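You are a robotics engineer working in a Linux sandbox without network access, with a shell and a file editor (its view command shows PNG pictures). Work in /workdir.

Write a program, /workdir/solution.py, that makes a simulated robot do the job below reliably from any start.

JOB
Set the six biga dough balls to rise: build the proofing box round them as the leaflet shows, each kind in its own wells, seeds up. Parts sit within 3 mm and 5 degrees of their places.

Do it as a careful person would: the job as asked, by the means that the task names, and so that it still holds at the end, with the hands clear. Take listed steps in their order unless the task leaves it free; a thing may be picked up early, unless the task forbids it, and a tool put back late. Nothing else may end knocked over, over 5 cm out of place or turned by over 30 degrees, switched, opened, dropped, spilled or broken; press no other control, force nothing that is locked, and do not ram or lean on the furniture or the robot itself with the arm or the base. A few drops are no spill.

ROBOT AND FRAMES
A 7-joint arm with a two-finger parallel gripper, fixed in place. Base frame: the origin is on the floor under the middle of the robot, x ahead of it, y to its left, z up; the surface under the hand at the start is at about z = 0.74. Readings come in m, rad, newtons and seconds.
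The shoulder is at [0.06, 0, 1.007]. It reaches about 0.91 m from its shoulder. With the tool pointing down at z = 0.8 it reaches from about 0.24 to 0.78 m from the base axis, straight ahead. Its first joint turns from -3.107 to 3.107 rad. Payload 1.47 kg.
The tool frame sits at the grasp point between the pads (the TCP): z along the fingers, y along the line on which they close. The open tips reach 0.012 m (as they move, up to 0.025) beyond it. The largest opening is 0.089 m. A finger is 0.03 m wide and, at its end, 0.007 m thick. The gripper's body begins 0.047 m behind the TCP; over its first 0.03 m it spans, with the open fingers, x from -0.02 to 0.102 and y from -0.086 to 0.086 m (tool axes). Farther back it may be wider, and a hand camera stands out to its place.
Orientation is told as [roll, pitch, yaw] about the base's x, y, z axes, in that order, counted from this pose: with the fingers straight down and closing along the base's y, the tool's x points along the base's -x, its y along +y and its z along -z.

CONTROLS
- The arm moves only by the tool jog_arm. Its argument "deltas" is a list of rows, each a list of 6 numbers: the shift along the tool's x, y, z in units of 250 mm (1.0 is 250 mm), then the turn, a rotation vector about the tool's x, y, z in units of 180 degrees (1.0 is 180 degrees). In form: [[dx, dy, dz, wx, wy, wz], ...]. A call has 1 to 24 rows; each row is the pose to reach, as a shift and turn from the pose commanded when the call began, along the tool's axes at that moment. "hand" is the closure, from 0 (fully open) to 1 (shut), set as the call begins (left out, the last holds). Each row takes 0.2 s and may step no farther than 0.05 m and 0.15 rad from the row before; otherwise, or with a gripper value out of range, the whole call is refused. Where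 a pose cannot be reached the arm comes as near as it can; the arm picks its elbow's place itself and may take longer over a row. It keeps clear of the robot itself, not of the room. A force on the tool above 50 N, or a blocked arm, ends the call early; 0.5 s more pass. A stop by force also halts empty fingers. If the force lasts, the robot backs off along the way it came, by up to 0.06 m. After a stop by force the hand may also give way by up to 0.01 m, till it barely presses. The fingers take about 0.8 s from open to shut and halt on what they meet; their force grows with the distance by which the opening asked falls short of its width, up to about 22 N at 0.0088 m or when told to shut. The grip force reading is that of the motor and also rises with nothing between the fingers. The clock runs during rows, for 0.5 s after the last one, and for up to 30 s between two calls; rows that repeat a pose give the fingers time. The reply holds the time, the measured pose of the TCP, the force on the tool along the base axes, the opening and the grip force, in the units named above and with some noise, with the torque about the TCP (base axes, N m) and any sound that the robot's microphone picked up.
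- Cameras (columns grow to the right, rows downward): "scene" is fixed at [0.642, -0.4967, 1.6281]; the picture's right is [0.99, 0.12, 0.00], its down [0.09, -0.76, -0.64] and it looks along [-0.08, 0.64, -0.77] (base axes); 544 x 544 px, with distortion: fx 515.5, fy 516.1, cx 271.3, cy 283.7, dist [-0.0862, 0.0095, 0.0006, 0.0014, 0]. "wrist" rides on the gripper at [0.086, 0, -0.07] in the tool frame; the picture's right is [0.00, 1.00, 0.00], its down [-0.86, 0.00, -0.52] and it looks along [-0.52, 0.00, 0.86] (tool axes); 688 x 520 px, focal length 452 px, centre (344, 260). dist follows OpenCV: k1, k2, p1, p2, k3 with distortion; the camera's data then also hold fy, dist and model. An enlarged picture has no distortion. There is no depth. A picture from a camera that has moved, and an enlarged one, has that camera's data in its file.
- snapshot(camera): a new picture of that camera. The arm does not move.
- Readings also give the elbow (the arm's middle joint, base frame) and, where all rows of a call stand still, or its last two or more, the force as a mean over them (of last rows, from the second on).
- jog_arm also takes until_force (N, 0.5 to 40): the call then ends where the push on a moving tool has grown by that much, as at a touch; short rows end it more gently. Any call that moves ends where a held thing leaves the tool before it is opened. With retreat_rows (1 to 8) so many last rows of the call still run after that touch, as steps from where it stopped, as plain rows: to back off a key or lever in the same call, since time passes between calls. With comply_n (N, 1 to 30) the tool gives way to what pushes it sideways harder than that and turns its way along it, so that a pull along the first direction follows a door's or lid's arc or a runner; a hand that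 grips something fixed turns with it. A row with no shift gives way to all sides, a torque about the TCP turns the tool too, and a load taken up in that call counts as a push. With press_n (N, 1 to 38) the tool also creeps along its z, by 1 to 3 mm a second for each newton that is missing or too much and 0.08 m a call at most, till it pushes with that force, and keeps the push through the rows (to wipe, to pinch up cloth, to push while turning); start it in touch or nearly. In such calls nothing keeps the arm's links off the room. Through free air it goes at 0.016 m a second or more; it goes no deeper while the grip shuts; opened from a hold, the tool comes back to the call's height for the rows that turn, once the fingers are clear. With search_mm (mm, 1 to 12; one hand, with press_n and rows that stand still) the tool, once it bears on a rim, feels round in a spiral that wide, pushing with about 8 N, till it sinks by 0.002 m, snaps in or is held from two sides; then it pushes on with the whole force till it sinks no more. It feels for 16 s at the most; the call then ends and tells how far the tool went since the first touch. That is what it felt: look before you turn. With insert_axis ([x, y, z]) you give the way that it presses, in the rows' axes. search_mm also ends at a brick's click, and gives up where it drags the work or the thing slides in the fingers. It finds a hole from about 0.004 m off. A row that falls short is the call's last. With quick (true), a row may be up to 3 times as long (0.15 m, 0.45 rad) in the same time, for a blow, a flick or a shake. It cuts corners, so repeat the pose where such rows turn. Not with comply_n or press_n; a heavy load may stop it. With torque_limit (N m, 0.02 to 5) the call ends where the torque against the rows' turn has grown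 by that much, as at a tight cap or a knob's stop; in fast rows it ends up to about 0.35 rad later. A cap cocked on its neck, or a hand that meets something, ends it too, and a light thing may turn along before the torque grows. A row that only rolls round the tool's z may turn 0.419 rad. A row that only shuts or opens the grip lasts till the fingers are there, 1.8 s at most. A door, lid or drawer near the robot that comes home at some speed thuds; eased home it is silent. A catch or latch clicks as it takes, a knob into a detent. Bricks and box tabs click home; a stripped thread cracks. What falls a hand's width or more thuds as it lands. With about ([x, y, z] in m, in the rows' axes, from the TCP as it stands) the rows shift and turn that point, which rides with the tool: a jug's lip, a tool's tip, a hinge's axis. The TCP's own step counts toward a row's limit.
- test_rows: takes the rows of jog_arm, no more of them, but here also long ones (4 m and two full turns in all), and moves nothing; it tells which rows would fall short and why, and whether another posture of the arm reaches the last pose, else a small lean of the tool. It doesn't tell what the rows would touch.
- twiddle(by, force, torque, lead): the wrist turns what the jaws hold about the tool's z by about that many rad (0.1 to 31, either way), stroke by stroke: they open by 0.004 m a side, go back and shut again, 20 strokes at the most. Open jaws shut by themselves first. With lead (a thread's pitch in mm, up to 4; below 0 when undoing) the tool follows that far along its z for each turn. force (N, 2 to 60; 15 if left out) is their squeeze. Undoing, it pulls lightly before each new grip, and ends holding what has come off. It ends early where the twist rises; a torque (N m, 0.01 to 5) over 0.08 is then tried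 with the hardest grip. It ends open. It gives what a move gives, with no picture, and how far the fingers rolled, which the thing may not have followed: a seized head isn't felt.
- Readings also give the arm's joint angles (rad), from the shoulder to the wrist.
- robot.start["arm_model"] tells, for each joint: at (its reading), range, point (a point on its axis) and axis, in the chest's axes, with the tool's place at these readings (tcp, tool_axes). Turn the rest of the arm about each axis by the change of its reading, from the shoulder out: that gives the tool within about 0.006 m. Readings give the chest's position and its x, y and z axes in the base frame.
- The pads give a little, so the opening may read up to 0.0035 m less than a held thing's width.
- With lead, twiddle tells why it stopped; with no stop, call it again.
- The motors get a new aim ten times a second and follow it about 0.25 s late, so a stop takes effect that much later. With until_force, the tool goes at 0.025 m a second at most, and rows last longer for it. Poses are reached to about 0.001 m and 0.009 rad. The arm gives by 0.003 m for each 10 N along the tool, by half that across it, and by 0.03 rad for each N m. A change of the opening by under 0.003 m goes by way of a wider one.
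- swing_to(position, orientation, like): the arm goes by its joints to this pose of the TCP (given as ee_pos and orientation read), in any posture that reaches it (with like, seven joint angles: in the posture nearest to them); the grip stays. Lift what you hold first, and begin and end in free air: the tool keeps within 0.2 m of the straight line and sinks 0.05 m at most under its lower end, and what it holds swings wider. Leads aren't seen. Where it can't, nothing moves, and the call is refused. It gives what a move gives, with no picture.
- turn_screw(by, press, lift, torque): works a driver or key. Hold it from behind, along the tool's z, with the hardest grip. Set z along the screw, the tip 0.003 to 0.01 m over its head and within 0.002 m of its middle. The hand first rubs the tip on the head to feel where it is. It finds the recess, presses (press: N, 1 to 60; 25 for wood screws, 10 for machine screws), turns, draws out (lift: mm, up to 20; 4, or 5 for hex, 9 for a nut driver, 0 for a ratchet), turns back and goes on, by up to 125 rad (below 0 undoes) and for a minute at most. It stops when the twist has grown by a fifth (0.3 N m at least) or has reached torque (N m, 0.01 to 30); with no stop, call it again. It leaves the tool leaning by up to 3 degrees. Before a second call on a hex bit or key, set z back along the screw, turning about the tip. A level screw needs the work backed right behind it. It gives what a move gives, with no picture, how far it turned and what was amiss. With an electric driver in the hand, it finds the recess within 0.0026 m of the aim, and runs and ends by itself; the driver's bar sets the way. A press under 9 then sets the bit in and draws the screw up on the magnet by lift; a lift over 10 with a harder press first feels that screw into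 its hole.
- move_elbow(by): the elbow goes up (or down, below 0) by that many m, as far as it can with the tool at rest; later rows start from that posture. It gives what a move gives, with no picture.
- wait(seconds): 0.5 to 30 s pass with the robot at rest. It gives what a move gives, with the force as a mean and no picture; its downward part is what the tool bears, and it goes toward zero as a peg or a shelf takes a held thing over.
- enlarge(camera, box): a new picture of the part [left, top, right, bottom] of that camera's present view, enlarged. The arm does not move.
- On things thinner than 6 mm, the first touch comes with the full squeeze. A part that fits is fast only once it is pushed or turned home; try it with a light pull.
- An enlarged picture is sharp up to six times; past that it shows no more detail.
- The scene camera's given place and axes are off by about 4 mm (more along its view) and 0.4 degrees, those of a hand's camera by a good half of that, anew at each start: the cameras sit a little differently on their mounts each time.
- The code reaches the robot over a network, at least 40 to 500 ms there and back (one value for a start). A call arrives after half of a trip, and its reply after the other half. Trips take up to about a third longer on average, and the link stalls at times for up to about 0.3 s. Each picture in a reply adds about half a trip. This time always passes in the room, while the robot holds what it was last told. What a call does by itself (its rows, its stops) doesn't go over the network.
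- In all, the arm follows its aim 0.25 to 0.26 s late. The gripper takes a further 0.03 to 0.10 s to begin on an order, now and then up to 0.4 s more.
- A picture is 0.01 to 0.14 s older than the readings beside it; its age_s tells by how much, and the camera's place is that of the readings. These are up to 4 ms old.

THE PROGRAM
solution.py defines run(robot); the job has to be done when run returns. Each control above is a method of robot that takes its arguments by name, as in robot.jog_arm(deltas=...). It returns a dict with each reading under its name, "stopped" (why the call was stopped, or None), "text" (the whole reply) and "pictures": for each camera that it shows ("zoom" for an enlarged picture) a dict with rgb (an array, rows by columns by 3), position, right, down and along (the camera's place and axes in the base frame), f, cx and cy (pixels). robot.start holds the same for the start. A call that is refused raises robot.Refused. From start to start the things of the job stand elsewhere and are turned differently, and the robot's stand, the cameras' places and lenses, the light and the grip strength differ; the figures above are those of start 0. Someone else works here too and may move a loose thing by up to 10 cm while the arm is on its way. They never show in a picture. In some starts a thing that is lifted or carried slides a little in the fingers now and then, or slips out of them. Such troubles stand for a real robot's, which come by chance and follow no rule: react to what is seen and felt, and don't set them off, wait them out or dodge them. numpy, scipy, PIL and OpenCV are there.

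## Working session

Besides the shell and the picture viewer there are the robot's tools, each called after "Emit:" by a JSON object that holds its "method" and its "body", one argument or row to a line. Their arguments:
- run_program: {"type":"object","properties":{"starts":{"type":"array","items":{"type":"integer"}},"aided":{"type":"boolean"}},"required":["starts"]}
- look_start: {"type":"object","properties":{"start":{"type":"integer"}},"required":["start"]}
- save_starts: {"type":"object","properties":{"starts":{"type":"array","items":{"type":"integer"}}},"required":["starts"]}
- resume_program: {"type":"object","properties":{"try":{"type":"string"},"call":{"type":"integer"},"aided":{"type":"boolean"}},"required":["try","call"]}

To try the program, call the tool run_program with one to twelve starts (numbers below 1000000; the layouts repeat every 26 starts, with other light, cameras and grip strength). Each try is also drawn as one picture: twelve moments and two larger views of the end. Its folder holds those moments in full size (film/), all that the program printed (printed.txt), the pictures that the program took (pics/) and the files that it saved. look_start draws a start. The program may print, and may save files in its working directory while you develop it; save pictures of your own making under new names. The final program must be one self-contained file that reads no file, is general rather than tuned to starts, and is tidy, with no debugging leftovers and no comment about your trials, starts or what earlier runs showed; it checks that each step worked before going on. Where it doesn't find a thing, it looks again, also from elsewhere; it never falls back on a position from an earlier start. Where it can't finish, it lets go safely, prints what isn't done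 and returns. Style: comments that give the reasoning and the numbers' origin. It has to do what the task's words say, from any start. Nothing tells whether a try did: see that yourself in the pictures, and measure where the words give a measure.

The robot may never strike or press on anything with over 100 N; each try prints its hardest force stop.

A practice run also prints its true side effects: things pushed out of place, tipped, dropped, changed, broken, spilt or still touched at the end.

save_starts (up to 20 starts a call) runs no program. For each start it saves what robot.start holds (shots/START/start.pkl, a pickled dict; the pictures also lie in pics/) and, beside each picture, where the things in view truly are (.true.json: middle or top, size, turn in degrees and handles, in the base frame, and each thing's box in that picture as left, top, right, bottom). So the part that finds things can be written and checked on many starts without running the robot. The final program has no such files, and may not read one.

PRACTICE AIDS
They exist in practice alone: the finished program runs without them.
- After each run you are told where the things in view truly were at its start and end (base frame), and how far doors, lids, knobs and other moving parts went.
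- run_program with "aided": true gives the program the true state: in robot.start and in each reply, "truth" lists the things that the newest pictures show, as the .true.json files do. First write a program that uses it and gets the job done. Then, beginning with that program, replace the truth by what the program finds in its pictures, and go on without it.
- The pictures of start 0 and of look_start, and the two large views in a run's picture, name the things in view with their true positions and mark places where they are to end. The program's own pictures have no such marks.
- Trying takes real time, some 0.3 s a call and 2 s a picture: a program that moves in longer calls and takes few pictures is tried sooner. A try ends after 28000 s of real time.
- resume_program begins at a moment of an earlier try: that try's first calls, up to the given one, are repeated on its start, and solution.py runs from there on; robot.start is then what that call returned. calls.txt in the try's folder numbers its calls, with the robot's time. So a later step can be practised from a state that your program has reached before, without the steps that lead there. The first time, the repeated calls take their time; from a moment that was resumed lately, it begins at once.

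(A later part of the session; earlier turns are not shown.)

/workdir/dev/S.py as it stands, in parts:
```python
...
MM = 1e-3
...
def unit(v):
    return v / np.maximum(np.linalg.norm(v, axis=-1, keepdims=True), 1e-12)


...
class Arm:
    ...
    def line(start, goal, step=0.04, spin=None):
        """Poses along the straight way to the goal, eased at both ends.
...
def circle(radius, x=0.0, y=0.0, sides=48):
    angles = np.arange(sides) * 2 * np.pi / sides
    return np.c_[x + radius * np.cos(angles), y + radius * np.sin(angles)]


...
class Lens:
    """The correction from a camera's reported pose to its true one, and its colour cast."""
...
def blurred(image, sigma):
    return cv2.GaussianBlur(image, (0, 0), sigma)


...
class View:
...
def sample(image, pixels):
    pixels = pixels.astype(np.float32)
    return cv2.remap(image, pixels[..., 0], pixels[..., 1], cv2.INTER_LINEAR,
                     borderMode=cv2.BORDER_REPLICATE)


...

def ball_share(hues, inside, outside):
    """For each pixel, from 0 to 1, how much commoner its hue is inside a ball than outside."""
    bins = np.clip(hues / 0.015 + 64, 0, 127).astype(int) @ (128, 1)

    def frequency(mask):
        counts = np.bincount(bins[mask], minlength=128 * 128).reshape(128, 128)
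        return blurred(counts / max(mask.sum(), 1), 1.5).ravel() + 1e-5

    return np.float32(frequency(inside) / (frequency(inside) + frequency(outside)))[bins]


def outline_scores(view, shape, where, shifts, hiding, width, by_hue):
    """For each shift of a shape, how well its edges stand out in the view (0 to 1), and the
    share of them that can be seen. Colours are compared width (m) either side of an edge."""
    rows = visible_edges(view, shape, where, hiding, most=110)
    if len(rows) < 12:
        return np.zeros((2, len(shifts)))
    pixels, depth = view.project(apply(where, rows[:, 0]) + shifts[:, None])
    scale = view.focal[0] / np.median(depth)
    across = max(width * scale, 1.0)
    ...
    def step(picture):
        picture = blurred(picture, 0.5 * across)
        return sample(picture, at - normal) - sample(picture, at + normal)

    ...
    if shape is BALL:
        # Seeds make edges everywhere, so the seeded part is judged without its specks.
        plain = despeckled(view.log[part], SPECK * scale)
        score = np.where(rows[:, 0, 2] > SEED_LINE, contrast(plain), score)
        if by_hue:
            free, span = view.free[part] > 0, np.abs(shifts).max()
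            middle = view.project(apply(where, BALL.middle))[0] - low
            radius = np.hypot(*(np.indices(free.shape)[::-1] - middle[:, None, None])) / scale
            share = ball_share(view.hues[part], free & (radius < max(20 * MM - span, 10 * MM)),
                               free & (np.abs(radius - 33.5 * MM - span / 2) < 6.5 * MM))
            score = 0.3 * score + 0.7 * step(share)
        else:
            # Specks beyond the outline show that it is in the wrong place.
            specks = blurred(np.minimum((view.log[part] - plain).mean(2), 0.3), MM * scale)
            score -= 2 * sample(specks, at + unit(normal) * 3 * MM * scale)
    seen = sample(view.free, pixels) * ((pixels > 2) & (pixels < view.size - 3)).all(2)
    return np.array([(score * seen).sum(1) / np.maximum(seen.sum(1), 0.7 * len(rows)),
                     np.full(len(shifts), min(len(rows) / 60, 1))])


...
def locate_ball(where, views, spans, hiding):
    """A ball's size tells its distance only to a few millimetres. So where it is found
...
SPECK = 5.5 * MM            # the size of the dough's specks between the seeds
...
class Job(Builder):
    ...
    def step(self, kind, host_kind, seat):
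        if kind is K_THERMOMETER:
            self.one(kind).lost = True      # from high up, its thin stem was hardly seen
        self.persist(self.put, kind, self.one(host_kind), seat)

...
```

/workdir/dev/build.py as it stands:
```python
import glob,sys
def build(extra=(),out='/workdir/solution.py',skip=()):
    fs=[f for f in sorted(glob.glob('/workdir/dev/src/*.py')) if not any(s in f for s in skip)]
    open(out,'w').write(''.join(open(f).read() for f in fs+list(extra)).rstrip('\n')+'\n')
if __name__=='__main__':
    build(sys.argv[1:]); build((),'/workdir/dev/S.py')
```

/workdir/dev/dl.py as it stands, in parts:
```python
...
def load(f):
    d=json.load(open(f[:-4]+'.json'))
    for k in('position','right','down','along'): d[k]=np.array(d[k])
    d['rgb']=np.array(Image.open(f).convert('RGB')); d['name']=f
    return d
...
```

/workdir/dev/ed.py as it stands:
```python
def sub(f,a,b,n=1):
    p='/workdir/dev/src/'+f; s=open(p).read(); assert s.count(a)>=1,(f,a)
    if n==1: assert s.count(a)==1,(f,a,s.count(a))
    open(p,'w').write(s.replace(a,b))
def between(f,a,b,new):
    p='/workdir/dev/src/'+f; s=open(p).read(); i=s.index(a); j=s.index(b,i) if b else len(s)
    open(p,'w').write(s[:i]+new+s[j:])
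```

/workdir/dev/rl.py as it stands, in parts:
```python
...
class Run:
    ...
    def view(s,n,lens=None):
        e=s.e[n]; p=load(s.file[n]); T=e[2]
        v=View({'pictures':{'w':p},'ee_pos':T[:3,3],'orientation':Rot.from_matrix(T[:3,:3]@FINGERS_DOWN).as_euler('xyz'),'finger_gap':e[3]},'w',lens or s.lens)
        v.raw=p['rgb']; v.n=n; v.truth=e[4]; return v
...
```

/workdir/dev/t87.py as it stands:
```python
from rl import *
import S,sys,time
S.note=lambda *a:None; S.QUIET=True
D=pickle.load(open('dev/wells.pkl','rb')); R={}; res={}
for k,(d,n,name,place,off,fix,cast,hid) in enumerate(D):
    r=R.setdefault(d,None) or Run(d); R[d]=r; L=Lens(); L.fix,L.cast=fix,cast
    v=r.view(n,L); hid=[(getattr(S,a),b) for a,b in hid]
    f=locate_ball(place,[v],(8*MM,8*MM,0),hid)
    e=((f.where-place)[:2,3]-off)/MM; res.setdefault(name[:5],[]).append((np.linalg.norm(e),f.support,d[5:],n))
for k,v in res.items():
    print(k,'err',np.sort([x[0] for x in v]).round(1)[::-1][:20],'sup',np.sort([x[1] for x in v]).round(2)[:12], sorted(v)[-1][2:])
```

```bash
cd /workdir; cat dev/src/90_job.py dev/x_run.py dev/x_debug.py
```

```text
# --------------------------------------------------------------------------------------
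# The job
# --------------------------------------------------------------------------------------

def seat_at(x, y, z, yaw=0):
    return level(x * MM, y * MM, z * MM, yaw * DEG)


def well(column, row):
    return seat_at(column * WELL_X, row * WELL_Y, WELL_FLOOR)


# The leaflet's steps as (part, what takes it, its seat there). The tile goes in before the
# rails of the same step, which would leave the fingers no room.
STEPS = [(K_TILE, K_BASE, seat_at(0, 0, PLATE_TOP)),
         (K_RAIL, K_BASE, seat_at(0, 50, PLATE_TOP)), (K_RAIL, K_BASE, seat_at(0, -50, PLATE_TOP)),
         (K_PAN, K_BASE, seat_at(0, 0, PAN_LEVEL)),
         (FLOURED, K_PAN, well(0, 1)), (FLOURED, K_PAN, well(0, -1)),
         (POPPY, K_PAN, well(1, 1)), (POPPY, K_PAN, well(-1, -1)),
         (FLAX, K_PAN, well(-1, 1)), (FLAX, K_PAN, well(1, -1)),
         (K_LONG, K_BASE, seat_at(0, 85.5, PLATE_TOP)),
         (K_LONG, K_BASE, seat_at(0, -85.5, PLATE_TOP)),
         (K_SHORT, K_BASE, seat_at(115.5, 0, PLATE_TOP, 90)),
         (K_SHORT, K_BASE, seat_at(-115.5, 0, PLATE_TOP, 90)),
         (K_LID, K_BASE, seat_at(0, 0, POST_TOP - 8)),
         (K_THERMOMETER, K_LID, seat_at(0, 0, KNOB_TOP - 58.5))]


class Job(Builder):
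    drawn = 0.0                             # how far the pane stand has been drawn nearer
    missed = None                           # the thing that was last missed

    def set_stand(self):
        """A pane can only be drawn straight out of its slot, and an upright hand may not
        reach the far ones. Then the stand is slid nearer by its nearest pane, and slid back
        before the last panes leave it."""
        arm, panes = self.arm, self.loose_panes()
        handle = min(panes, key=lambda t: arm.bearing(t.where[:3, 3])[1])
        inward = turn(UP * yaw_of(handle.where))[:, 1]
        inward *= np.sign(inward @ (arm.pivots[0] - handle.where[:3, 3]))

        def grips(pane, drawn):
            where = shifted(pane.where, inward * (drawn - self.drawn))
            return [grip for grip in pane.kind.grips if self.reaches(where @ grip.tool)]

        needed = next((d for d in np.arange(0, 0.13, 0.01) if all(grips(t, d) for t in panes)), 0)
        if needed > self.drawn + 2 * MM or (needed < self.drawn - 0.015 and len(panes) <= 2):
            needed += 5 * MM * (needed > 0)
            grip = self.choose_grip(handle, handle.where, [handle.where], grips(handle, needed))
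            if not grip:
                raise Bump("there is no way to slide the pane stand")
            self.grasp(handle, grip)
            start = arm.tool
            arm.jog(Arm.line(arm.aim, shifted(arm.aim, inward * (needed - self.drawn)), 5 * MM),
                    until_force=15)
            slid = inward @ (arm.tool - start)[:3, 3]
            note("slid", slid / MM, needed / MM)
            self.drawn += slid
            for thing in panes + [self.one(K_RACK)]:
                thing.where = shifted(thing.where, inward * slid)
            self.open_and_leave(grip.width + APPROACH_PLAY)

    def fetch(self, kind, host, seat):
        """Takes a part of this kind, in a grip in which it can be set in its seat. Where
        there is none, the part is first laid down in a handier way."""
        goal = host.where @ seat
        loose = [t for t in self.things if t.kind is kind]
        loose = [t for t in loose if t.seat is seat] or [t for t in loose if not t.host]
        # One that has fallen into the box goes first. The outer panes go before the inner
        # ones, as the stand tips and jams when its last pane is drawn from an end.
        loose.sort(key=lambda t: (distance(t.where, host.where) > 0.13,
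                                  -distance(t.where, self.one(K_RACK).where)))
        if kind in PANES and not loose[0].host:
            self.set_stand()
        for thing in loose:
            if kind.shape is BALL:
                self.size_up(thing)
            grip = self.choose_grip(thing, thing.where, [goal])
            if grip:
                return self.take(thing, grip)
        for thing in loose:
            places = [p for p in self.resting_places(thing) if self.choose_grip(thing, p, [goal])]
            grip = self.choose_grip(thing, thing.where, places)
            if grip:
                self.take(thing, grip)
                self.lay_down(places)
                raise Trouble(f"the {kind.name} had to be laid down first")
        raise Bump(f"there is no way to take the {kind.name}")

    def misfit(self, thing, views):
        """What is wrong with how a part sits, if anything, with a margin on the 3 mm and 5 degrees."""
        self.refit(thing.host, views, 3 * MM, HOST_SLACK)
        place = thing.host.where @ thing.seat
        # A height needs two views. A ball that is over its well's middle lies on its floor.
        rise = 3 if len(views) > 1 and thing.kind.shape is not BALL else 0
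        slack = thing.kind.rest_slack * (1, 1, rise, 1, 1, 1)
        self.refit(thing, views, slack=slack)
        off = inverse(place) @ thing.where
        skew = abs(wrap(yaw_of(off), np.pi)) if len(thing.kind.turns) == 2 else 0
        note("check", off[:3, 3] / MM, skew / DEG, tilt_of(off) / DEG)
        if np.hypot(*off[:2, 3]) > 2.3 * MM or abs(off[2, 3]) > 2.5 * MM or skew > 2 * DEG:
            return f"the {thing.kind.name} lies {np.linalg.norm(off[:3, 3]) / MM:.1f} mm off"

    def check(self, thing):
        """Looks whether the part lies in its place: from where the hand is and, if that
        leaves a doubt, from two sides. A ball is only measured well from straight above;
        the lid hides the base from there."""
        place = thing.where
        middle = apply(place, thing.kind.shape.middle)
        views = [self.look_at(middle, 0.2) if thing.kind.shape is BALL else self.picture()]
        try:
            if thing.kind is not K_LID and not self.misfit(thing, views):
                return
        except Missing:
            pass
        self.relocate(thing, place)
        facing = self.arm.bearing(middle)[0] + np.pi
        views = [self.look_at(middle, 0.28, facing + side, CAMERA_LEAN - 20 * DEG)
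                 for side in (-1.2, 1.2)] + views * (thing.kind.shape is BALL)
        fault = self.misfit(thing, views)
        if fault:
            raise Trouble(fault)

    def recover(self, trouble):
        print(f"Trying again: {trouble}.")
        note("TROUBLE", trouble)
        if self.held and not self.holds():
            thing, self.held = self.held, None
            thing.where, thing.lost = at_height(self.arm.tool @ self.in_hand, TABLE), True
        elif self.held and isinstance(trouble, BadGrip) and self.held.kind not in PANES:
            self.lay_down(self.resting_places(self.held))
        if isinstance(trouble, Missing):
            # What sits in the box has most likely been moved along with it.
            along = trouble.thing.host and trouble.thing is not self.missed
            (self.one(K_BASE) if along else trouble.thing).lost = True
            self.missed = trouble.thing
        if isinstance(trouble, Bump):
            self.take_stock()

    def persist(self, action, *arguments):
        """Tries an action until it works. After two hard knocks something unseen is in the
        way, and going on would do harm."""
        trouble = None
        for _ in range(8):
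            try:
                if trouble:
                    self.recover(trouble)
                return action(*arguments)
            except (Trouble, self.robot.Refused) as caught:
                trouble = caught
            if self.arm.knocks >= 2 or self.fruitless >= 2:
                break
        raise Trouble(trouble)

    def get_ready(self):
        views = [] if len(self.walls) else self.take_stock()
        self.find(K_BASE)
        self.calibrate(views)

    def put(self, kind, host, seat):
        self.find(K_BASE, host.kind, kind)
        if not self.held:
            self.fetch(kind, host, seat)
        thing = self.held
        self.set_down(host, seat)
        self.check(thing)

    def step(self, kind, host_kind, seat):
        if kind is K_THERMOMETER:
            self.one(kind).lost = True      # from high up, its thin stem was hardly seen
        self.persist(self.put, kind, self.one(host_kind), seat)

    def stand_back(self):
        """Puts down what is still held, a pane in its stand, and lifts the hand clear."""
        if self.held and self.holds():
            pane = self.held.kind in PANES
            self.lay_down([self.held.home] if pane else self.resting_places(self.held))
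        self.held = None
        self.rise()
        self.arm.move(self.arm.within_reach(raised(self.arm.aim, 0.05)))


def run(robot):
    job, done = Job(robot), 0
    try:
        job.persist(job.get_ready)
        for step in STEPS:
            job.step(*step)
            done += 1
        print("The proofing box is built round the six dough balls.")
    except Trouble as trouble:
        print(f"Giving up: {trouble}.")
        print("Not in place: " + ", ".join(kind.name for kind, _, _ in STEPS[done:]) + ".")
    finally:
        job.stand_back()


def run(robot):
    robot = Spy(robot)
    try: job(robot)
    except Exception: print(traceback.format_exc()[-500:])
    dump()
def job(robot):
    c = Job(robot); first = 0
    if robot.start['clock'] > 1:
        first = resume(c)
    else:
        c.persist(c.get_ready)
        print('lost', [t.kind.name for t in c.things if t.lost])
    LOG.append(('lens', c.lens.fix))
    try:
        for n, step in list(enumerate(STEPS))[first:LAST]:
            if n in SKIP: continue
            note('=====', n, step[0].name, 'after call', robot.n); save(c, n); robot.limit = robot.n + 170
            c.step(*step)
        save(c, LAST); print('DONE', robot.n)
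    except Trouble as t:
        print('GIVE UP at', n, t)
    robot.limit = 1e9
    c.stand_back()
LAST = 16; SKIP = ()
import pickle, time, traceback
LOG = []
def note(*a):
    def f(x):
        if isinstance(x, (np.ndarray, list, tuple)):
            try: return np.array2string(np.asarray(x, float), precision=2, suppress_small=True, separator=',').replace(' ', '')
            except Exception: return str(x)
        if isinstance(x, float): return '%.4g' % x
        return str(x)
    with open('log.txt', 'a') as o: o.write(' '.join(f(x) for x in a) + '\n')
SHAPES = {id(v): k for k, v in list(globals().items()) if isinstance(v, Shape)}
_fit = fit
def fit(shape, where, views, slack, *a, **k):
    r = _fit(shape, where, views, slack, *a, **k)
    fr = k.get('frame', a[2] if len(a) > 2 else None)
    fr = where if fr is None else fr
    d = inverse(fr) @ r.where @ inverse(where) @ fr
    if not QUIET:
        note('  fit', SHAPES.get(id(getattr(shape, 'parts', [[shape]])[0][0])), [getattr(v, 'n', -1) for v in views], 'd', d[:3, 3] / MM, turn_vector(d) / MM, 'sup %.2f %.2f' % (r.support, r.firm), 'at', r.where[:3, 3] / MM, '%.2f' % (yaw_of(r.where) / DEG))
        LOG.append(('fit', SHAPES.get(id(getattr(shape, 'parts', [[shape]])[0][0])), where, r.where, [getattr(v, 'n', -1) for v in views], views[0].lens.fix.copy(), r.support, fr, slack))
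    return r
_search = search
def search(shape, where, views, spans, *a, **k):
    r = _search(shape, where, views, spans, *a, **k)
    if not QUIET:
        note('  search', SHAPES.get(id(getattr(shape, 'parts', [[shape]])[0][0])), [getattr(v, 'n', -1) for v in views], 'd', (r.where - where)[:3, 3] / MM, 'sup %.2f %.2f' % (r.support, r.firm), 'at', r.where[:3, 3] / MM)
        LOG.append(('fit', SHAPES.get(id(getattr(shape, 'parts', [[shape]])[0][0])), where, r.where, [getattr(v, 'n', -1) for v in views], views[0].lens.fix.copy(), r.support, where, spans))
    return r
QUIET = False; WALL = {}; T0 = time.time()
class Spy:
    limit = 150
    def __init__(s, robot):
        s.r, s.n, s.start, s.Refused, s.truth = robot, 0, robot.start, robot.Refused, {}
        s.keep(robot.start)
        if 'arm_model' not in s.start: note('no arm model'); s.start = {**s.start, 'arm_model': MODEL}
    def keep(s, r):
        for t in r.get('truth', []): s.truth[(t['name'], tuple(np.round(t['centre'], 2)))] = t
    def __getattr__(s, name):
        def call(**k):
            s.n += 1
            if s.n > s.limit: raise SystemError('call limit')
            t0 = time.time(); r = getattr(s.r, name)(**k); s.keep(r); s.last = r
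            WALL[name] = WALL.get(name, 0) + time.time() - t0
            if name in ('snapshot', 'enlarge'): note('#%d' % s.n, name, k)
            else:
                o = {a: b for a, b in k.items() if a not in ('deltas', 'like', 'position', 'orientation')}
                extra = [l for l in r['text'].split('\n') if any(w in l.lower() for w in ('sound', 'heard', 'short', 'left the', 'thud', 'click'))]
                note('#%d' % s.n, '%.1f' % r['clock'], name, len(k.get('deltas', [])), o or '', np.array(r['ee_pos']) / MM, 'F', r['force'], r['moment'], 'gap %.1f/%.0fN' % (r['finger_gap'] / MM, r['gripper_force']), 'q3 %.2f' % r['joint angles'][2], (r['stopped'] or '')[:70], *extra)
            return r
        return call
_picture = Cell.picture
def picture(self, *a, **k):
    v = _picture(self, *a, **k); v.n = self.robot.n; v.truth = self.robot.last.get('truth')
    LOG.append(('view', v.n, v.tool, v.gap, v.truth))
    return v
Cell.picture = picture
def dump():
    pickle.dump(LOG, open('log.pkl', 'wb'))
def save(c, n):
    si = lambda t: [k for k, s in enumerate(STEPS) if s[2] is t.seat]
    st = dict(n=n, call=c.robot.n, clock=c.arm.reading['clock'], fix=c.lens.fix, cast=c.lens.cast, aim=c.arm.aim, asked=c.arm.asked_gap, table=c.table[::5].astype(np.float16), walls=c.walls, drawn=c.drawn, ee=c.robot.start['ee_pos'],
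              model=(c.arm.rest, c.arm.rest_tool, c.arm.pivots, c.arm.axes, c.arm.limits),
              things=[(t.kind.name, t.where, c.things.index(t.host) if t.host else -1, si(t), t.lost) for t in c.things])
    LOG.append(('state', st)); dump(); note('wall %.0f cpu %.0f' % (time.time() - T0, time.process_time()), *['%s %.0f' % x for x in WALL.items()])
def restore(c, st):
    a = c.arm; a.rest, a.rest_tool, a.pivots, a.axes, a.limits = st["model"]
    c.lens.fix, c.lens.cast, c.table = st['fix'], st['cast'], st['table'].astype(float); c.walls = st.get('walls', c.walls); c.drawn = st.get('drawn', 0); c.arm.aim = st['aim']; c.arm.asked_gap = st['asked']
    for t, (k, w, h, si, lost) in zip(c.things, st['things']):
        t.home = w; t.where, t.host, t.seat, t.lost = w, c.things[h] if h >= 0 else None, STEPS[si[0]][2] if si else None, lost
def resume(c):
    restore(c, STATE); c.robot.n = STATE['call'] - 1; c.robot.start = {**c.robot.start, 'ee_pos': STATE['ee']}
    return STATE['n']
```

```bash
cd /workdir; cat dev/rl.py | head -60; cat dev/ed.py; cat dev/two.sh; python3 dev/t87.py
```

```text
import pickle,numpy as np,json,glob,os
from dl import *
from S import *
np.set_printoptions(suppress=True,linewidth=200,precision=2)
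class Run:
    def __init__(s,d):
        d=glob.glob('runs/'+d+'*')[0] if not os.path.exists(d) else d
        s.dir=d; s.log=pickle.load(open(d+'/log.pkl','rb'))
        s.V=[e for e in s.log if e[0]=='view']; s.fits=[e for e in s.log if e[0]=='fit']
        fs=sorted(glob.glob(d+'/pics/*.png'),key=lambda f:int(os.path.basename(f).split('_')[0]))[-len(s.V):]
        s.file={e[1]:f for e,f in zip(s.V,fs)}; s.e={e[1]:e for e in s.V}
        s.lens=Lens(); L=[e[1] for e in s.log if e[0]=='lens']
        if L: s.lens.fix=L[-1]
    def view(s,n,lens=None):
        e=s.e[n]; p=load(s.file[n]); T=e[2]
        v=View({'pictures':{'w':p},'ee_pos':T[:3,3],'orientation':Rot.from_matrix(T[:3,:3]@FINGERS_DOWN).as_euler('xyz'),'finger_gap':e[3]},'w',lens or s.lens)
        v.raw=p['rgb']; v.n=n; v.truth=e[4]; return v
    def fitsof(s,n): return [(getattr(S,e[1]),e[3]) for e in s.fits if e[4] and e[4][-1]==n and e[1]]
    def show(s,ns,cols=3,scale=.75,out='v/a.png'):
        ims=[]
        for n in ns:
            I=Image.fromarray(draw(s.view(n),s.fitsof(n))); ImageDraw.Draw(I).text((3,3),'#%d'%n,fill='red'); ims.append(np.array(I))
        mont(ims,out,cols,scale)
if __name__=='__main__':
    import sys
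    r=Run(sys.argv[1]); r.show([int(a) for a in sys.argv[4:]],int(sys.argv[2]),float(sys.argv[3]))
def sub(f,a,b,n=1):
    p='/workdir/dev/src/'+f; s=open(p).read(); assert s.count(a)>=1,(f,a)
    if n==1: assert s.count(a)==1,(f,a,s.count(a))
    open(p,'w').write(s.replace(a,b))
def between(f,a,b,new):
    p='/workdir/dev/src/'+f; s=open(p).read(); i=s.index(a); j=s.index(b,i) if b else len(s)
    open(p,'w').write(s[:i]+new+s[j:])
#!/bin/bash
export OMP_NUM_THREADS=1 OPENBLAS_NUM_THREADS=1
python3 $1 0 ${@:2} > /tmp/a.txt 2>&1 & python3 $1 1 ${@:2} > /tmp/b.txt 2>&1; wait; cat /tmp/a.txt /tmp/b.txt | sort
flour err [79.1 63.6 61.7 59.  56.8 56.  46.1 39.4  1.6  1.3  1.3  1.2  1.2  1.2  1.1  1.   1.   1.   1.   0.9] sup [0.15 0.16 0.16 0.17 0.17 0.17 0.19 0.2  0.65 0.67 0.69 0.69] ('026_start59', 217)
poppy err [69.  63.  61.2 61.  59.1 58.1 51.8  1.8  1.5  1.5  1.4  1.2  1.2  1.2  1.2  1.1  1.1  1.1  0.9  0.9] sup [0.15 0.18 0.18 0.19 0.19 0.2  0.24 0.3  0.3  0.31 0.32 0.33] ('026_start59', 242)
flax  err [65.9 64.9 64.5 59.  59.   1.8  1.5  1.1  1.1  1.   1.   0.9  0.9  0.8  0.8  0.7  0.7  0.7  0.7  0.7] sup [0.17 0.2  0.2  0.22 0.28 0.71 0.76 0.76 0.77 0.77 0.78 0.79] ('026_start55', 350)
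```

```bash
cd /workdir; cat dev/src/20_arm.py; grep -n "BALL" -A3 dev/src/40_parts.py dev/src/30_shapes.py
```

```text
# --------------------------------------------------------------------------------------
# The arm
# --------------------------------------------------------------------------------------

FULL_GAP = 0.0888
SHIFT_STEP, TURN_STEP = 1 * MM, 0.009     # how finely the arm can be moved (data sheet)


def whole_steps(values, step):
    """Rounds to whole steps, a little towards zero so that noise causes no hunting."""
    return np.sign(values) * np.floor(np.abs(values) / step + 0.42) * step


def tip_depth(gap):
    """How far the finger tips stand beyond the TCP. The fingers swing on links, so the
    depth follows a circle through 12 mm (open) and 25 mm (nearly shut)."""
    return 0.0253 - 0.053 + np.sqrt(0.053 ** 2 - (gap / 2 - 0.0093) ** 2)


def tool_pose(reading):
    angles = Rotation.from_euler("xyz", reading["orientation"])
    return pose(reading["ee_pos"], angles.as_matrix() @ FINGERS_DOWN)


class Arm:
    """Moves the tool to poses given in the base frame."""

    def __init__(self, robot):
        self.robot = robot
        self.reading = robot.start
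        self.aim = self.tool               # the pose last commanded; jog rows count from it
        self.asked_gap = self.gap
        self.knocks = 0                    # how often the robot has stopped at a hard push
        model = robot.start["arm_model"]
        chest = pose(robot.start["chest position"], np.transpose(robot.start["chest axes"]))
        self.rest = np.array(model["at"])
        self.rest_tool = pose(apply(chest, model["tcp"]), self.tool[:3, :3])
        self.pivots = apply(chest, model["point"])
        self.axes = unit(np.array(model["axis"]) @ chest[:3, :3].T)
        self.limits = np.array(model["range"])

    @property
    def tool(self):
        return tool_pose(self.reading)

    @property
    def gap(self):
        return self.reading["finger_gap"]

    @property
    def joints(self):
        return np.array(self.reading["joint angles"])

    def bearing(self, point):
        """Direction and distance of a point from the shoulder, seen from above."""
        d = np.asarray(point)[:2] - self.pivots[0, :2]
        return np.arctan2(d[1], d[0]), np.hypot(*d)

    def forward(self, joints):
        """The tool's pose and the 6 x 7 Jacobian at these joint angles."""
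        link, axes, pivots = np.eye(4), np.empty((7, 3)), np.empty((7, 3))
        for k, change in enumerate(joints - self.rest):
            axes[k], pivots[k] = link[:3, :3] @ self.axes[k], apply(link, self.pivots[k])
            r = turn(self.axes[k] * change)
            link = link @ pose(self.pivots[k] - r @ self.pivots[k], r)
        tool = link @ self.rest_tool
        return tool, np.vstack([np.cross(axes, tool[:3, 3] - pivots).T, axes.T])

    def posture(self, goal, spare=0.1):
        """Joint angles for a pose with the elbow straight up, or None.

        The joints must have spare (rad) to their ends, to the stretched arm (joint 4 at 0.4)
        and to the straight wrist (joint 6 at 0), so that small corrections remain possible."""
        wrist = goal[:3, 3] - 0.25 * goal[:3, 2]
        if np.linalg.norm(wrist - self.pivots[0]) > 0.76:
            return None
        heading, _ = self.bearing(wrist)
        q = np.array([heading, 0.4, 0, 1.6, 0, 1.2, wrap(heading - yaw_of(goal) - np.pi)])
        free = [0, 1, 3, 4, 5, 6]
        for _ in range(20):
            tool, jacobian = self.forward(q)
            error = np.r_[goal[:3, 3] - tool[:3, 3], turn_vector(goal @ inverse(tool))]
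            if np.abs(error).max() < 3e-4:
                q[6] = wrap(q[6])
                margins = np.r_[q - self.limits[:, 0], self.limits[:, 1] - q,
                                (q[3] - 0.4) / 2, q[5] / 1.5]
                return q if margins.min() > spare else None
            j = jacobian[:, free]
            step = np.linalg.solve(j.T @ j + 1e-5 * np.eye(6), j.T @ error)
            q[free] += step * min(1, 0.5 / np.abs(step).max())
        return None

    def within_reach(self, goal):
        """The pose, leaning outward (or inward, if near) by as much as the arm needs to get there."""
        heading, radius = self.bearing(goal[:3, 3])
        for lean in np.arange(0, 25, 3) * DEG * np.sign(radius - 0.4):
            leaning = pose(goal[:3, 3], turn(turn(UP * heading) @ (0, -lean, 0)) @ goal[:3, :3])
            if self.posture(leaning, 0.2) is not None:
                return leaning
        return goal

    def read(self, reply):
        self.reading = reply
        self.knocks += "passed its limit" in (reply["stopped"] or "")

    def jog(self, poses, **options):
        """Runs through the poses; returns why the robot stopped early, or None."""
        for first in range(0, len(poses), 20):
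            part = poses[first:first + 20]
            local = [inverse(self.aim) @ p for p in part]
            rows = [np.r_[p[:3, 3] / 0.25, turn_vector(p) / np.pi].tolist() for p in local]
            self.read(self.robot.jog_arm(deltas=rows, **options))
            start, self.aim = self.aim, part[-1]
            miss = inverse(self.aim) @ self.tool
            astray = np.linalg.norm(miss[:3, 3]) > 6 * MM or np.linalg.norm(turn_vector(miss)) > 0.05
            if self.reading["stopped"] or astray:
                # After a touch the robot aims at how far it got along its way; after any
                # other stop, at where it stands.
                way = unit(self.aim[:3, 3] - start[:3, 3])
                got = shifted(start, way * (way @ (self.tool - start)[:3, 3]))
                self.aim = got if "row's line" in self.reading["text"] else self.tool
                return self.reading["stopped"] or "the arm fell short"
        return None

    @staticmethod
    def line(start, goal, step=0.04, spin=None):
        """Poses along the straight way to the goal, eased at both ends.

        spin is the turn about the vertical, where the short way round is not wanted."""
        spin = wrap(yaw_of(goal) - yaw_of(start)) if spin is None else spin
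        lean = turn_vector(turn(-UP * spin) @ goal[:3, :3] @ start[:3, :3].T)
        rows = max(distance(start, goal) / step, (abs(spin) + np.linalg.norm(lean)) / 0.14)
        speeds = np.ones(max(int(np.ceil(rows)), 1))
        if len(speeds) > 2:
            speeds = np.r_[0.5, speeds[1:], 0.5]
        return [pose(start[:3, 3] + s * (goal[:3, 3] - start[:3, 3]),
                     turn(UP * spin * s) @ turn(lean * s) @ start[:3, :3])
                for s in np.cumsum(speeds) / speeds.sum()]

    def move(self, *corners, step=0.04, spin=None):
        """Straight moves through free air. Each corner's row is repeated, so that the arm
        comes to rest there and does not cut it."""
        stop = self.jog([p for start, goal in zip((self.aim, *corners), corners)
                         for p in self.line(start, goal, step, spin) + [goal]])
        if stop:
            raise Trouble(f"a move ended early ({stop})")

    def settle(self, goal, point=(0, 0, 0)):
        """Brings a point that rides with the tool, and the tool's axes, as near to goal as the
        drives allow. They move in whole steps, so the aim is changed by whole steps too."""
        for _ in range(3):
            spin = whole_steps(turn_vector(goal @ inverse(self.tool)), TURN_STEP)
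            turned = pose(self.tool[:3, 3], turn(spin) @ self.tool[:3, :3])
            shift = whole_steps(apply(goal, point) - apply(turned, point), SHIFT_STEP)
            note("settle", (apply(goal, point) - apply(self.tool, point)) / MM, turn_vector(goal @ inverse(self.tool)) / MM)
            if not (spin.any() or shift[:2].any() or abs(shift[2]) > SHIFT_STEP):
                break
            self.move(pose(self.aim[:3, 3] + shift, turn(spin) @ self.aim[:3, :3]))

    def feel(self):
        """The mean force and torque on the tool at rest."""
        self.jog([self.aim] * 3)
        return np.r_[self.reading["force"], self.reading["moment"]]

    def spin_to(self, goal):
        """The turn about the vertical that keeps the last joint inside its range."""
        q = self.posture(goal)
        if q is None:
            raise Trouble("a pose is out of reach")
        short = wrap(yaw_of(goal) - yaw_of(self.aim))
        swept = self.bearing(goal[:3, 3])[0] - self.bearing(self.aim[:3, 3])[0]
        wanted = swept - (q[6] - self.joints[6])
        return wanted + wrap(short - wanted)

    def swing(self, goal):
        """A move by the joints, which also brings the elbow back up."""
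        q = self.posture(goal)
        if q is None:
            raise Trouble("a pose is out of reach")
        angles = Rotation.from_matrix(goal[:3, :3] @ FINGERS_DOWN).as_euler("xyz")
        self.read(self.robot.swing_to(position=goal[:3, 3].tolist(), orientation=angles.tolist(),
                                      like=q.tolist()))
        self.aim = goal
        if self.reading["stopped"] or distance(self.tool, goal) > 4 * MM:
            self.aim = self.tool
            raise Trouble(f"a swing ended early ({self.reading['stopped']})")

    def set_gap(self, gap):
        self.asked_gap = max(gap, 0)
        self.jog([self.aim], hand=float(np.clip(1 - gap / FULL_GAP, 0, 1)))


dev/src/40_parts.py:79:BALL = Shape([lathe([(15, 0), (21.4, 3.7), (24, 7.7), (24.7, 13.7), (24.7, 19.7), (23, 23.7),
dev/src/40_parts.py-80-                     (20.1, 27.7), (17.5, 30.7), (11, 33.8), (1, 35.5)], 48)], 0, rough=0.6)
dev/src/40_parts.py-81-THERMOMETER = Shape([lathe([(0.9, 0), (2.5, 2.3), (2.5, 58.5)], 16),
dev/src/40_parts.py-82-                     lathe([(19.6, 58.5), (21, 60), (21, 70.5), (19.2, 71.8)], 48)],
```

```bash
cd /workdir; cat > /tmp/e1.py <<'EOF'
from ed import *
between('55_match.py','def ball_share(','def outline_scores(','''def speckle(grey, scale):
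    """From 0 to 1, how thickly bright specks lie round each pixel; bright lines don't count."""
    half = int(SPECK * scale) // 2 + 2
    lines = [cv2.morphologyEx(grey, cv2.MORPH_OPEN, cv2.line(
        np.zeros((2 * half + 1,) * 2, np.uint8), half + end, half - end, 1))
        for end in circle(half, sides=16)[:8].round().astype(int)]
    return blurred(np.clip((grey - np.max(lines, 0)) / 0.25, 0, 1), SPB * MM * scale)
SPB=1.5

def odds(marks, inside, outside):
    """For each pixel, how much commoner its pair of marks (0 to 127) is inside than outside."""
    bins = np.clip(marks, 0, 127).astype(int) @ (128, 1)

    def frequency(mask):
        counts = np.bincount(bins[mask], minlength=128 * 128).reshape(128, 128)
        return blurred(counts / max(mask.sum(), 1), 1.5).ravel() + 1e-5

    return np.float32(frequency(inside) / frequency(outside))[bins]


''')
sub('55_match.py','''            share = ball_share(view.hues[part], free & (radius < max(20 * MM - span, 10 * MM)),
                               free & (np.abs(radius - 33.5 * MM - span / 2) < 6.5 * MM))
            score = 0.3 * score + 0.7 * step(share)
''','''            zones = (free & (radius < max(20 * MM - span, 10 * MM)),
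                     free & (np.abs(radius - 33.5 * MM - span / 2) < 6.5 * MM))
            specks = speckle(view.log[part].mean(2), scale)[..., None] * (60, 0)
            ball = odds(view.hues[part] / 0.015 + 64, *zones) * odds(specks, *zones)
            score = 0.3 * score + 0.7 * step(ball / (1 + ball))
''')
EOF
cd dev; PYTHONPATH=. python3 /tmp/e1.py; cd ..; python3 dev/build.py dev/x_debug.py dev/x_run.py; grep -n "def circle" -A5 dev/src/*.py
cat > dev/t87.py <<'EOF'
from rl import *
import S,sys,time
S.note=lambda *a:None; S.QUIET=True
D=pickle.load(open('dev/wells.pkl','rb')); R={}
for spb in (1,1.5,2.2):
  S.SPB=spb; res={}; t0=time.time()
  for k,(d,n,name,place,off,fix,cast,hid) in enumerate(D):
    r=R.setdefault(d,None) or Run(d); R[d]=r; L=Lens(); L.fix,L.cast=fix,cast
    v=r.view(n,L); hid=[(getattr(S,a),b) for a,b in hid]
    f=locate_ball(place,[v],(8*MM,8*MM,0),hid)
    e=((f.where-place)[:2,3]-off)/MM; res.setdefault(name[:5],[]).append((np.linalg.norm(e),f.support,d[5:],n))
  for k,v in res.items():
    g=[x for x in v if x[0]<20]; b=[x for x in v if x[0]>=20]
    print(spb,k,len(g),'err',np.sort([x[0] for x in g]).round(1)[::-1][:8],'med %.2f'%np.median([x[0] for x in g]),'sup',np.sort([x[1] for x in g]).round(2)[:6],'absent',np.sort([x[1] for x in b]).round(2)[::-1][:5])
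  print(time.time()-t0)
EOF
python3 dev/t87.py
```

```text
dev/src/30_shapes.py:81:def circle(radius, x=0.0, y=0.0, sides=48):
dev/src/30_shapes.py-82-    angles = np.arange(sides) * 2 * np.pi / sides
dev/src/30_shapes.py-83-    return np.c_[x + radius * np.cos(angles), y + radius * np.sin(angles)]
dev/src/30_shapes.py-84-
dev/src/30_shapes.py-85-
dev/src/30_shapes.py-86-GREY, BLUE = (0.33, 0.33, 0.33), (-1, 0, 1)
1 flour 42 err [1.3 1.3 1.2 1.2 1.2 1.1 1.  1. ] med 0.77 sup [0.62 0.65 0.68 0.69 0.7  0.72] absent [0.2  0.19 0.18 0.18 0.18]
1 poppy 39 err [3.1 2.7 2.5 2.4 2.3 2.2 2.2 2.1] med 1.49 sup [0.4  0.42 0.44 0.45 0.45 0.45] absent [0.28 0.21 0.2  0.19 0.17]
1 flax  36 err [1.9 1.8 1.5 1.2 1.1 1.  1.  0.9] med 0.48 sup [0.55 0.59 0.61 0.65 0.68 0.7 ] absent [0.29 0.21 0.21 0.21 0.17]
21.20200252532959
1.5 flour 42 err [1.3 1.3 1.2 1.2 1.2 1.1 1.  1. ] med 0.74 sup [0.6  0.63 0.68 0.69 0.69 0.71] absent [0.2  0.19 0.18 0.18 0.17]
1.5 poppy 39 err [3.1 2.9 2.7 2.4 2.3 2.3 2.2 2.1] med 1.27 sup [0.42 0.42 0.46 0.46 0.47 0.47] absent [0.27 0.2  0.2  0.2  0.19]
1.5 flax  36 err [1.9 1.8 1.3 1.2 1.1 1.  1.  1. ] med 0.58 sup [0.54 0.54 0.58 0.59 0.64 0.65] absent [0.29 0.21 0.21 0.2  0.15]
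20.817922592163086
2.2 flour 42 err [1.6 1.3 1.2 1.2 1.2 1.2 1.  1. ] med 0.77 sup [0.62 0.63 0.68 0.7  0.71 0.72] absent [0.2  0.19 0.18 0.17 0.17]
2.2 poppy 39 err [2.6 2.5 2.3 2.2 2.1 1.9 1.9 1.8] med 1.26 sup [0.43 0.43 0.44 0.47 0.47 0.47] absent [0.26 0.2  0.2  0.2  0.19]
2.2 flax  36 err [1.9 1.8 1.3 1.3 1.2 1.1 1.  1. ] med 0.67 sup [0.54 0.58 0.59 0.6  0.6  0.64] absent [0.28 0.21 0.21 0.2  0.16]
21.991740703582764
```

```bash
cd /workdir; cat > /tmp/e1.py <<'EOF'
from ed import *
between('55_match.py','def speckle(','def outline_scores(','''def speckle(grey, scale):
    """From 0 to 1, how thickly bright specks lie round each pixel; bright lines don't count."""
    half = int(SPECK * scale) // 2 + 2
    lines = [cv2.morphologyEx(grey, cv2.MORPH_OPEN, cv2.line(
        np.zeros((2 * half + 1,) * 2, np.uint8), half + end, half - end, 1))
        for end in circle(half, sides=16)[:8].round().astype(int)]
    return np.minimum(blurred(np.minimum(grey - np.max(lines, 0), 0.25), 2 * MM * scale) / SPB[0], 1)
SPB=(0.05,0.2,8)

def ball_share(hues, inside, outside):
    """For each pixel, from 0 to 1, how much commoner its hue is inside a ball than outside."""
    bins = np.clip(hues / 0.015 + 64, 0, 127).astype(int) @ (128, 1)

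    def frequency(mask):
        counts = np.bincount(bins[mask], minlength=128 * 128).reshape(128, 128)
        return blurred(counts / max(mask.sum(), 1), 1.5).ravel() + 1e-5

    return np.float32(frequency(inside) / (frequency(inside) + frequency(outside)))[bins]


''')
between('55_match.py','            zones = (free','        else:','''            share = ball_share(view.hues[part], free & (radius < max(20 * MM - span, 10 * MM)),
                               free & (np.abs(radius - 33.5 * MM - span / 2) < 6.5 * MM))
            # Poppy seeds have nearly the pan's hue, so specks within the outline count too.
            seeds = sample(speckle(view.log[part].mean(2), scale), at - unit(normal) * SPB[2] * MM * scale)
            score = 0.3 * score + 0.7 * step(share) + SPB[1] * seeds
''')
EOF
cd dev; PYTHONPATH=. python3 /tmp/e1.py; cd ..; python3 dev/build.py dev/x_debug.py dev/x_run.py; sed -i 's/for spb in .*/for spb in ((.05,0,8),(.05,.25,8),(.03,.25,8),(.05,.25,11),(.03,.25,5)):/' dev/t87.py; python3 dev/t87.py
```

```text
(0.05, 0, 8) flour 42 err [1.6 1.3 1.3 1.2 1.2 1.2 1.1 1. ] med 0.74 sup [0.65 0.67 0.69 0.69 0.72 0.72] absent [0.2  0.19 0.17 0.17 0.17]
(0.05, 0, 8) poppy 39 err [1.8 1.5 1.5 1.4 1.2 1.2 1.2 1.2] med 0.72 sup [0.3  0.3  0.31 0.32 0.33 0.34] absent [0.24 0.2  0.19 0.19 0.18]
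(0.05, 0, 8) flax  36 err [1.8 1.5 1.1 1.1 1.  1.  0.9 0.9] med 0.48 sup [0.71 0.76 0.76 0.77 0.77 0.78] absent [0.28 0.22 0.2  0.2  0.17]
20.36012077331543
(0.05, 0.25, 8) flour 42 err [1.6 1.3 1.3 1.2 1.2 1.2 1.1 1. ] med 0.74 sup [0.65 0.67 0.69 0.69 0.72 0.72] absent [0.2  0.19 0.18 0.17 0.17]
(0.05, 0.25, 8) poppy 39 err [1.8 1.5 1.5 1.4 1.2 1.2 1.2 1.2] med 0.72 sup [0.55 0.55 0.56 0.57 0.58 0.59] absent [0.4  0.38 0.36 0.36 0.35]
(0.05, 0.25, 8) flax  36 err [1.8 1.5 1.1 1.1 1.  1.  0.9 0.9] med 0.48 sup [0.96 1.   1.01 1.02 1.02 1.03] absent [0.44 0.39 0.38 0.36 0.36]
19.492520570755005
(0.03, 0.25, 8) flour 42 err [1.6 1.3 1.3 1.2 1.2 1.2 1.1 1. ] med 0.74 sup [0.65 0.67 0.69 0.7  0.72 0.73] absent [0.19 0.19 0.18 0.17 0.16]
(0.03, 0.25, 8) poppy 39 err [1.8 1.5 1.5 1.4 1.2 1.2 1.2 1.2] med 0.72 sup [0.55 0.55 0.56 0.57 0.58 0.59] absent [0.4  0.39 0.37 0.36 0.36]
(0.03, 0.25, 8) flax  36 err [1.8 1.5 1.1 1.1 1.  1.  0.9 0.9] med 0.48 sup [0.96 1.01 1.01 1.02 1.02 1.03] absent [0.48 0.41 0.4  0.4  0.37]
18.779420852661133
(0.05, 0.25, 11) flour 42 err [1.6 1.3 1.3 1.2 1.2 1.2 1.1 1. ] med 0.74 sup [0.65 0.67 0.69 0.7  0.72 0.73] absent [0.2  0.19 0.18 0.17 0.16]
(0.05, 0.25, 11) poppy 39 err [1.8 1.5 1.5 1.4 1.2 1.2 1.2 1.2] med 0.72 sup [0.55 0.55 0.56 0.57 0.57 0.59] absent [0.4  0.39 0.39 0.38 0.37]
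(0.05, 0.25, 11) flax  36 err [1.8 1.5 1.1 1.1 1.  1.  0.9 0.9] med 0.48 sup [0.96 1.   1.   1.02 1.02 1.03] absent [0.42 0.41 0.4  0.39 0.37]
19.32706928253174
(0.03, 0.25, 5) flour 42 err [1.6 1.3 1.3 1.2 1.2 1.2 1.1 1. ] med 0.74 sup [0.65 0.67 0.7  0.7  0.73 0.73] absent [0.21 0.2  0.19 0.17 0.17]
(0.03, 0.25, 5) poppy 39 err [1.8 1.5 1.5 1.4 1.2 1.2 1.2 1.2] med 0.72 sup [0.55 0.55 0.56 0.57 0.58 0.59] absent [0.37 0.37 0.36 0.36 0.34]
(0.03, 0.25, 5) flax  36 err [1.8 1.5 1.1 1.1 1.  1.  0.9 0.9] med 0.48 sup [0.96 1.01 1.01 1.02 1.02 1.03] absent [0.47 0.38 0.38 0.35 0.35]
19.424432039260864
```

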